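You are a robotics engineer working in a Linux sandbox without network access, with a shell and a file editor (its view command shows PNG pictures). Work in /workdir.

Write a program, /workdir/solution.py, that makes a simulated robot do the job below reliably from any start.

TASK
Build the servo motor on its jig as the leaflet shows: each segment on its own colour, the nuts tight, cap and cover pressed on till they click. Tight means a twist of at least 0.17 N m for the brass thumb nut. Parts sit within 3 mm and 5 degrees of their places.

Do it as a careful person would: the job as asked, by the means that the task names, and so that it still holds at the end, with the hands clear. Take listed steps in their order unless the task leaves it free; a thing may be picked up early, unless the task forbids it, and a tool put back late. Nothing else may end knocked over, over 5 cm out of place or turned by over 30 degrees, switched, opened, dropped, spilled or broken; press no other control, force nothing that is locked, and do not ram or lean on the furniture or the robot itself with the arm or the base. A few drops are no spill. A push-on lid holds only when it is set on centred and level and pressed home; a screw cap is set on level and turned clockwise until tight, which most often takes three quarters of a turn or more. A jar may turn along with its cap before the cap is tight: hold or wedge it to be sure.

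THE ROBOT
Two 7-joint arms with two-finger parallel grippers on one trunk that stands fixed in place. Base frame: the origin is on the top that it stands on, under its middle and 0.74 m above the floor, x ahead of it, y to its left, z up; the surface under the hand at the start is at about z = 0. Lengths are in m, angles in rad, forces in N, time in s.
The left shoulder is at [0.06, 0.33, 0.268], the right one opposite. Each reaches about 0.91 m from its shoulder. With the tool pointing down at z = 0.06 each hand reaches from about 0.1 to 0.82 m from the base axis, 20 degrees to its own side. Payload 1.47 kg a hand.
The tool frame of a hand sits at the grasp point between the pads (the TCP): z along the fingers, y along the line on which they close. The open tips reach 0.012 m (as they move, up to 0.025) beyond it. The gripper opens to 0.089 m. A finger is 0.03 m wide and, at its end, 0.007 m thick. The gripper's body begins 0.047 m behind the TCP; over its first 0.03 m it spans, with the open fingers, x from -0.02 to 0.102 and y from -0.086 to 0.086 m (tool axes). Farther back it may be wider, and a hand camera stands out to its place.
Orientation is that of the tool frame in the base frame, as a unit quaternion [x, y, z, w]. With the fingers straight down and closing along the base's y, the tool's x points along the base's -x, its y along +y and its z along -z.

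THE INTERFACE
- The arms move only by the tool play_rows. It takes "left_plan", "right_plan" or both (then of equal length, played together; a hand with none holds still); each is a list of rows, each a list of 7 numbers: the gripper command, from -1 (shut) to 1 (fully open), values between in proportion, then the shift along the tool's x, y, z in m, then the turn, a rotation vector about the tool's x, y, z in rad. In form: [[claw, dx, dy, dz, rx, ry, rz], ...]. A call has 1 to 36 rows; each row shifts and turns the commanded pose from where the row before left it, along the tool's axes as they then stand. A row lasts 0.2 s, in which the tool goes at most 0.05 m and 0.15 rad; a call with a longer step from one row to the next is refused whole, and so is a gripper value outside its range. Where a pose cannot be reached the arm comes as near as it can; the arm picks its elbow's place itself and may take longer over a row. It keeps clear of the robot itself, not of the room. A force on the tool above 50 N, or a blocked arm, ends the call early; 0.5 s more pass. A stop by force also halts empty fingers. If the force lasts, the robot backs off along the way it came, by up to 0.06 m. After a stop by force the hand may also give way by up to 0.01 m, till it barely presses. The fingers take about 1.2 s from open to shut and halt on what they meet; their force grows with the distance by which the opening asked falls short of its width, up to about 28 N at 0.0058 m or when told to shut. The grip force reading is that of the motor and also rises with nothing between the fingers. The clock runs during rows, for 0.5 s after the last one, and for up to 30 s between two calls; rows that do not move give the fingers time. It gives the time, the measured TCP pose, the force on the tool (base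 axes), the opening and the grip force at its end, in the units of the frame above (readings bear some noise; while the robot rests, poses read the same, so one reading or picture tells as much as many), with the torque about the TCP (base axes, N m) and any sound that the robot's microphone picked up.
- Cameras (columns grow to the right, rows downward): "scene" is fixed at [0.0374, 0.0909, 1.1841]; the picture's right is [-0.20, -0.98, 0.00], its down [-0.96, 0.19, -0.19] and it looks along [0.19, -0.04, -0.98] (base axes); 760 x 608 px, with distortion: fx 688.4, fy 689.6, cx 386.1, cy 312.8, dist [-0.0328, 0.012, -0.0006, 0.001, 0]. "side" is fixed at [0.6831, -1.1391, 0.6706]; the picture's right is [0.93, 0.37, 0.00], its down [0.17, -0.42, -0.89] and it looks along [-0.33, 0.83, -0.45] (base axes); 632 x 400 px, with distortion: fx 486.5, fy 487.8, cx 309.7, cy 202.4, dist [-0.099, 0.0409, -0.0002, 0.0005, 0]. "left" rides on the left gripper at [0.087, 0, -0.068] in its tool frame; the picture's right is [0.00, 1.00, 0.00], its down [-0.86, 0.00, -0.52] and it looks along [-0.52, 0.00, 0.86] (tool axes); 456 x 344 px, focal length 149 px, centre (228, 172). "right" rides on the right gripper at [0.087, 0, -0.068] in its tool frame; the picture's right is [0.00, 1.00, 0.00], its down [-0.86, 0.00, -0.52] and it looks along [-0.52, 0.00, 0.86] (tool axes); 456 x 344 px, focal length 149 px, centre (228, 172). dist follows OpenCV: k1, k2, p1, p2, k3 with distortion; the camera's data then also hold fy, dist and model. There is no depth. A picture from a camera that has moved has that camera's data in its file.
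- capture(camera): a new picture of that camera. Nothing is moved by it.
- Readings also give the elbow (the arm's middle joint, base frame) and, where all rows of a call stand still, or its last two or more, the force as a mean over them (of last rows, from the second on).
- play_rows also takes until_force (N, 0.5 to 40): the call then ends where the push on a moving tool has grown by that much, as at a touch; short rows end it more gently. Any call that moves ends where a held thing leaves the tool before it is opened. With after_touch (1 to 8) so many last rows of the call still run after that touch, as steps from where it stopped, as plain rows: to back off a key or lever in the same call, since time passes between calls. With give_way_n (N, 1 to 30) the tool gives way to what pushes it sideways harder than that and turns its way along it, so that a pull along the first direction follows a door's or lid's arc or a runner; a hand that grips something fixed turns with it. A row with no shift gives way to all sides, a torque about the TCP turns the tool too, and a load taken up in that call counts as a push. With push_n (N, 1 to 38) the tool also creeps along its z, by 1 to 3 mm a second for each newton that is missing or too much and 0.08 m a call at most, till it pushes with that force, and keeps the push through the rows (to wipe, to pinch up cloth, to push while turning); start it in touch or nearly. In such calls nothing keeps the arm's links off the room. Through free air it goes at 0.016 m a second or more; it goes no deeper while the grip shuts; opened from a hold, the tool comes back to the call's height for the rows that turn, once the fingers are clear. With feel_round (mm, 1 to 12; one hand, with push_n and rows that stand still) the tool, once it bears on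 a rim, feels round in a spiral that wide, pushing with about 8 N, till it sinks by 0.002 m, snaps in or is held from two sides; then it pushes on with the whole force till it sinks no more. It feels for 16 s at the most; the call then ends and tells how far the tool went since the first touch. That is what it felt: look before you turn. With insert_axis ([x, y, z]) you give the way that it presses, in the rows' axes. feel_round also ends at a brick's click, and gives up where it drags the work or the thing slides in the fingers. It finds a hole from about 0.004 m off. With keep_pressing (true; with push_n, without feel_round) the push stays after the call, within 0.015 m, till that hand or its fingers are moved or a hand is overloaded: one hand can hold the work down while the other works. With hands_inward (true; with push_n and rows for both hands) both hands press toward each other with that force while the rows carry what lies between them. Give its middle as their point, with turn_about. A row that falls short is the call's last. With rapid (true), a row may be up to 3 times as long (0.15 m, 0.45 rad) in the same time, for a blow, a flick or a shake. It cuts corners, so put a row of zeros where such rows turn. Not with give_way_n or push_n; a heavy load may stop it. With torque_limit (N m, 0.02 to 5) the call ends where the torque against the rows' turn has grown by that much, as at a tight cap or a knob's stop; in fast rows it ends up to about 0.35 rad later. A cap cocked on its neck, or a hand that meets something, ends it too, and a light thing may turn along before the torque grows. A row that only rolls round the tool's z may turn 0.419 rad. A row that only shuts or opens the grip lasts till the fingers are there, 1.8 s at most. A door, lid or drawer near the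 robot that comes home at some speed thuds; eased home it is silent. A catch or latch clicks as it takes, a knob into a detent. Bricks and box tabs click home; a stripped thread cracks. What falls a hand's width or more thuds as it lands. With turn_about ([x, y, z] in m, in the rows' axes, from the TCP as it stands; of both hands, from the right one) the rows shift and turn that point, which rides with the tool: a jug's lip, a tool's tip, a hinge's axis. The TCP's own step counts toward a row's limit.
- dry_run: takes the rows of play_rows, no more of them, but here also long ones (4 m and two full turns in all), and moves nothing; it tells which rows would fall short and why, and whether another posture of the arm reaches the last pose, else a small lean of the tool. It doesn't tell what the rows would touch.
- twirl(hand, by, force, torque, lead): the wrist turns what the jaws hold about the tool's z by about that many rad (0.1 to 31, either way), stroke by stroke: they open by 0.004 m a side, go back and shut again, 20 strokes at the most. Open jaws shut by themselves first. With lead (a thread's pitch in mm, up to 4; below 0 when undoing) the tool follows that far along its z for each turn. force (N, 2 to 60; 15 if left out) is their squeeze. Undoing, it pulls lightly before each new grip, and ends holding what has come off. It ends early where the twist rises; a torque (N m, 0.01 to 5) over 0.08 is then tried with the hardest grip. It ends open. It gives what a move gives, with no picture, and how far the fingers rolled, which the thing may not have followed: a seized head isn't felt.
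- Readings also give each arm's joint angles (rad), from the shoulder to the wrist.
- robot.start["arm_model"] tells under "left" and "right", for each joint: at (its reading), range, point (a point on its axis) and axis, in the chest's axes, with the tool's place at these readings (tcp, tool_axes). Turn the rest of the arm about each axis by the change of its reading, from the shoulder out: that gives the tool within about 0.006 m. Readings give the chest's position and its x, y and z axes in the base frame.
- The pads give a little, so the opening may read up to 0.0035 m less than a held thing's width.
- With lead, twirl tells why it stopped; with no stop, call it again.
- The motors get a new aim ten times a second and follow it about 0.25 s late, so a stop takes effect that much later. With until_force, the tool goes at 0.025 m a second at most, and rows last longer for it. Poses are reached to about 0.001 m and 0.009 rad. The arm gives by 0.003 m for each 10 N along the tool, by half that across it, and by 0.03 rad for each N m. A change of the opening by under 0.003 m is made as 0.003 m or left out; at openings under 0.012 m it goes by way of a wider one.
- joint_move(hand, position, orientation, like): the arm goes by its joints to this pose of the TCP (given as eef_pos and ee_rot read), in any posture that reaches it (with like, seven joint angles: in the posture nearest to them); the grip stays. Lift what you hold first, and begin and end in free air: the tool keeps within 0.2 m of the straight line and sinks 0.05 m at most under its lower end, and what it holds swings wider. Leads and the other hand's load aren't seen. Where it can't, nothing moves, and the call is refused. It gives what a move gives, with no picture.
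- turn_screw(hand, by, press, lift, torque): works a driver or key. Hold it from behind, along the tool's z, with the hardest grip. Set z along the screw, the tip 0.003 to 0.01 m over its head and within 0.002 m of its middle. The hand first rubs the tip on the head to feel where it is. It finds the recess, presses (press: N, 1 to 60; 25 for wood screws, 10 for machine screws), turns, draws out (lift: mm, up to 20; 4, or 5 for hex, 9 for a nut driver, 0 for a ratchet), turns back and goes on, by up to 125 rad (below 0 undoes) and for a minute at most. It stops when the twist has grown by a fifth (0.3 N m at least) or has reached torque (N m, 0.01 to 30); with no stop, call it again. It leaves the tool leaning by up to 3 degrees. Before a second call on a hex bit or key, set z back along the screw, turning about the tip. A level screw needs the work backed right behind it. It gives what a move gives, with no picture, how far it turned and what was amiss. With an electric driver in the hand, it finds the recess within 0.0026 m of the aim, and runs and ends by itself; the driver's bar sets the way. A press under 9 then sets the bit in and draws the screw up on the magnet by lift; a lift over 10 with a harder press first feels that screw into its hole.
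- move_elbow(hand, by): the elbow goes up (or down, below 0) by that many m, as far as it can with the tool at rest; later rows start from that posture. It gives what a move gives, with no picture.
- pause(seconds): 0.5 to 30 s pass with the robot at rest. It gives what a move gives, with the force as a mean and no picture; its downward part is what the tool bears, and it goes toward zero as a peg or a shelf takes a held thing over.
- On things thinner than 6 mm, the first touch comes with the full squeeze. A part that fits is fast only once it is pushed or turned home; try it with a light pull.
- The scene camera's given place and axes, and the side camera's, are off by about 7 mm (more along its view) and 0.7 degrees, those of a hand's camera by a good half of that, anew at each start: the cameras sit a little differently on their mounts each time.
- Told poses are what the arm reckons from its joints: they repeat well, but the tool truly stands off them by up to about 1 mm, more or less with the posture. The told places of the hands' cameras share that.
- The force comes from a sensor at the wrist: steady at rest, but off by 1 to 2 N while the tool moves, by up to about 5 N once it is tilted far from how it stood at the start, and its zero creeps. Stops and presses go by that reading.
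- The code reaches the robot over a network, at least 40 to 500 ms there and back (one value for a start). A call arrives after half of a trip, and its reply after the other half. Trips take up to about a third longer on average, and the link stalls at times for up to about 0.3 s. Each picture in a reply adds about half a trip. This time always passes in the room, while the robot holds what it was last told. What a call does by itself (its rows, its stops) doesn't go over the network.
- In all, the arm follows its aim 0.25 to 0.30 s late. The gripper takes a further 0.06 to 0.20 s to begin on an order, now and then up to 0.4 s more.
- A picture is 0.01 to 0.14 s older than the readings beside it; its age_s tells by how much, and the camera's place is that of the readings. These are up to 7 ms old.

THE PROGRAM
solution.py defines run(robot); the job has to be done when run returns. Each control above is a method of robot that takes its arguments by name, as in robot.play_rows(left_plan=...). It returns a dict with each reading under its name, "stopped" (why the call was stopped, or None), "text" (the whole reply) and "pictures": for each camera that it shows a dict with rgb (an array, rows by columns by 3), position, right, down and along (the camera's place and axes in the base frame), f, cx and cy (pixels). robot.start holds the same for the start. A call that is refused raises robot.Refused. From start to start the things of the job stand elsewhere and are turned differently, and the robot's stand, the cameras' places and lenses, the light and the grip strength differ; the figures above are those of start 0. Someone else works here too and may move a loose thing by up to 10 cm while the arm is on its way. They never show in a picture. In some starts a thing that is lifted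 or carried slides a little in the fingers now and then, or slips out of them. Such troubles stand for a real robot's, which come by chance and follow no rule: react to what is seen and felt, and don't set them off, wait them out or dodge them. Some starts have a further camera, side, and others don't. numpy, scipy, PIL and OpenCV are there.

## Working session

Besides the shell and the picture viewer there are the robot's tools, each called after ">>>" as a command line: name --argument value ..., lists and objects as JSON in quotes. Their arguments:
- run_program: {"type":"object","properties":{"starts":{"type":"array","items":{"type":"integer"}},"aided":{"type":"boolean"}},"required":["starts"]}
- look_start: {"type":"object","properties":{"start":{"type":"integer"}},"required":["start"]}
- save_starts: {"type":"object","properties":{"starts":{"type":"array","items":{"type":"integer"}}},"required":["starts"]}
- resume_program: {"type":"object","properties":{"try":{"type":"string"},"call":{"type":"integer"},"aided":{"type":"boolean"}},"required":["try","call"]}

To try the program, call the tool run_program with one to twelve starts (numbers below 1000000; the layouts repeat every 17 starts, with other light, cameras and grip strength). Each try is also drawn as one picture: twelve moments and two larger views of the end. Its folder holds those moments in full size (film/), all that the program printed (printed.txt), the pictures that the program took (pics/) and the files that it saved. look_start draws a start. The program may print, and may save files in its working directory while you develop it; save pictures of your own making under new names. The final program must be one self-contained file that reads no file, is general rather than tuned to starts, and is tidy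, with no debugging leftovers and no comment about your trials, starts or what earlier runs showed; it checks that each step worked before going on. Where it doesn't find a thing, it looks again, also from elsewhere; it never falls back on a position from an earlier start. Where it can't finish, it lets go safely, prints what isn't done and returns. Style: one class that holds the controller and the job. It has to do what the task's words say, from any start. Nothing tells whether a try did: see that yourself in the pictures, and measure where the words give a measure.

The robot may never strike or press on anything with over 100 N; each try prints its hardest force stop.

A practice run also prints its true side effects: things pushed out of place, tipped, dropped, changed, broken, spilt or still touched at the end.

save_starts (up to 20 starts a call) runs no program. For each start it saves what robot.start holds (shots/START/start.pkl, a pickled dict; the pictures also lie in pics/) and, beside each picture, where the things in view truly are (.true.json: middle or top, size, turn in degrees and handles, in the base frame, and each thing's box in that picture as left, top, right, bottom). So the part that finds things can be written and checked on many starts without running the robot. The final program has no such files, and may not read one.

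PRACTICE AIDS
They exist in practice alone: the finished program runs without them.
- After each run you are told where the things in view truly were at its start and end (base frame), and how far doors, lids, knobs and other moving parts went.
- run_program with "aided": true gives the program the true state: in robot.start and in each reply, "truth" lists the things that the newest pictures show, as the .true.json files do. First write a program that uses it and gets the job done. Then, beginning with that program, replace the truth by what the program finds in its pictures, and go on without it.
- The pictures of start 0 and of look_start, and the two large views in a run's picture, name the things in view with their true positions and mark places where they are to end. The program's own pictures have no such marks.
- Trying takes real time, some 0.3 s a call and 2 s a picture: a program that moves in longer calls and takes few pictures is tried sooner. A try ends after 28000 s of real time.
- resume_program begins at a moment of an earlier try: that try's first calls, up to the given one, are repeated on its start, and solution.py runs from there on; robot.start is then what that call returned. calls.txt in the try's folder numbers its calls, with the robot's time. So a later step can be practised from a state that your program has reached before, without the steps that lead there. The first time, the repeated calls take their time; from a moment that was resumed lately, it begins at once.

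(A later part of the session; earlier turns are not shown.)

>>> resume_program --try "076_start7051" --call 813 --aided true

```text
start 7051: the program ran to its end; ended at 2233 s after 37 calls; force stops 0; side effects: none; picture: runs/079_start7051/film.png
truly, at the start (base frame, m): motor bearing middle [0.137, 0.043, 0.005], turned 131.0 degrees; motor bearing middle [0.525, 0.108, 0.005], turned -122.0 degrees; yellow stator segment middle [0.607, 0.217, 0.026], turned -96.0 degrees; green stator segment middle [0.379, 0.033, 0.026], turned -25.0 degrees; red stator segment middle [0.339, 0.351, 0.026], turned -80.0 degrees; yellow stator segment middle [0.438, -0.141, 0.026], turned -62.0 degrees; green stator segment middle [0.46, 0.245, 0.026], turned 102.0 degrees; red stator segment middle [0.468, -0.286, 0.026], turned -128.0 degrees; orange bus ring middle [0.292, 0.045, 0.005], turned -94.0 degrees; blue stator housing middle [0.408, -0.448, 0.034], turned -98.0 degrees; servo rotor middle [0.211, -0.323, 0.07], turned 168.0 degrees; front shield middle [0.448, -0.592, 0.014], turned 72.0 degrees; brown lip seal middle [0.324, -0.267, 0.005], turned -156.0 degrees; black shaft spacer middle [0.288, -0.529, 0.005], turned -179.0 degrees; toothed pulley middle [0.285, -0.444, 0.011], turned -110.0 degrees; brass thumb nut middle [0.287, -0.039, 0.007], turned -96.0 degrees
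truly, at the end (base frame, m): motor bearing middle [0.34, -0.15, 0.097], turned 117.0 degrees; motor bearing middle [0.34, -0.15, 0.033], turned 158.0 degrees; yellow stator segment middle [0.34, -0.182, 0.054], turned -90.0 degrees; green stator segment middle [0.368, -0.166, 0.054], turned -29.0 degrees; red stator segment middle [0.313, -0.166, 0.054], turned -149.0 degrees; yellow stator segment middle [0.34, -0.118, 0.054], turned 90.0 degrees; green stator segment middle [0.313, -0.135, 0.054], turned 148.0 degrees; red stator segment middle [0.367, -0.135, 0.054], turned 33.0 degrees; orange bus ring middle [0.34, -0.15, 0.08], turned -109.0 degrees; blue stator housing middle [0.34, -0.15, 0.062], turned -39.0 degrees; servo rotor middle [0.34, -0.15, 0.099], turned -163.0 degrees; front shield middle [0.335, -0.158, 0.105], turned 150.0 degrees; brown lip seal middle [0.34, -0.15, 0.119], turned -53.0 degrees; black shaft spacer middle [0.34, -0.15, 0.131], turned -104.0 degrees; toothed pulley middle [0.34, -0.15, 0.147], turned -50.0 degrees; brass thumb nut middle [0.313, -0.197, 0.112], turned -152.0 degrees

built 4 calls 37 sim 2233.0 real 108
```

```bash
cd /workdir && cp final.py solution.py; grep "## " runs/079_start7051/log.txt | cut -c1-160
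```

```text
## JIG [ 340.  -150.     0.1] right
## TRUE black shaft spacer [  0.   0. 131.] tilt 0 yaw -104.0
## TRUE blue stator housing [ 0.  0. 62.] tilt 0 yaw -39.0
## TRUE brass thumb nut [-27. -47. 112.] tilt 0 yaw -152.0
## TRUE brown lip seal [  0.   0. 119.] tilt 0 yaw -53.0
## TRUE front shield [ -5.  -8. 105.] tilt 0 yaw 150.0
## TRUE green stator segment [-27.  15.  54.] tilt 0 yaw 148.0
## TRUE green stator segment [ 28. -16.  54.] tilt 0 yaw -29.0
## TRUE motor bearing [ 0.  0. 33.] tilt 0 yaw 158.0
## TRUE motor bearing [ 0.  0. 97.] tilt 0 yaw 117.0
## TRUE orange bus ring [ 0.  0. 80.] tilt 0 yaw -109.0
## TRUE red stator segment [-27. -16.  54.] tilt 0 yaw -149.0
## TRUE red stator segment [27. 15. 54.] tilt 0 yaw 33.0
## TRUE servo rotor [ 0.  0. 99.] tilt 0 yaw -163.0
## TRUE toothed pulley [  0.   0. 147.] tilt 0 yaw -50.0
## TRUE yellow stator segment [  0. -32.  54.] tilt 0 yaw -90.0
## TRUE yellow stator segment [ 0. 32. 54.] tilt 0 yaw 90.0
## NUT False the twist at the wrist rose to the torque asked for 0.035
## NUT False the twist at the wrist rose to the torque asked for 0.0
## NUT False the twist at the wrist rose to the torque asked for 0.017
```

```bash
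cd /workdir; cmp solution.py v/final_v13.py && cmp solution.py runs/077_start7061/solution.py && echo "final program in place"; python3 -m py_compile solution.py && echo compiles; grep -n "open(\|truth\|imwrite\|pickle\|np.load" solution.py; head -18 solution.py
```

```text
final program in place
compiles
"""Builds the servo motor on its jig, working from the two hand cameras and the wrist force sensors."""
import itertools
import re
from contextlib import suppress
from types import SimpleNamespace as Record

import cv2
import numpy as np
from scipy.ndimage import grey_closing, maximum_filter
from scipy.optimize import least_squares
from scipy.sparse import csr_matrix
from scipy.sparse.csgraph import dijkstra
from scipy.spatial.transform import Rotation

MM = 0.001
DEG = np.pi / 180
```

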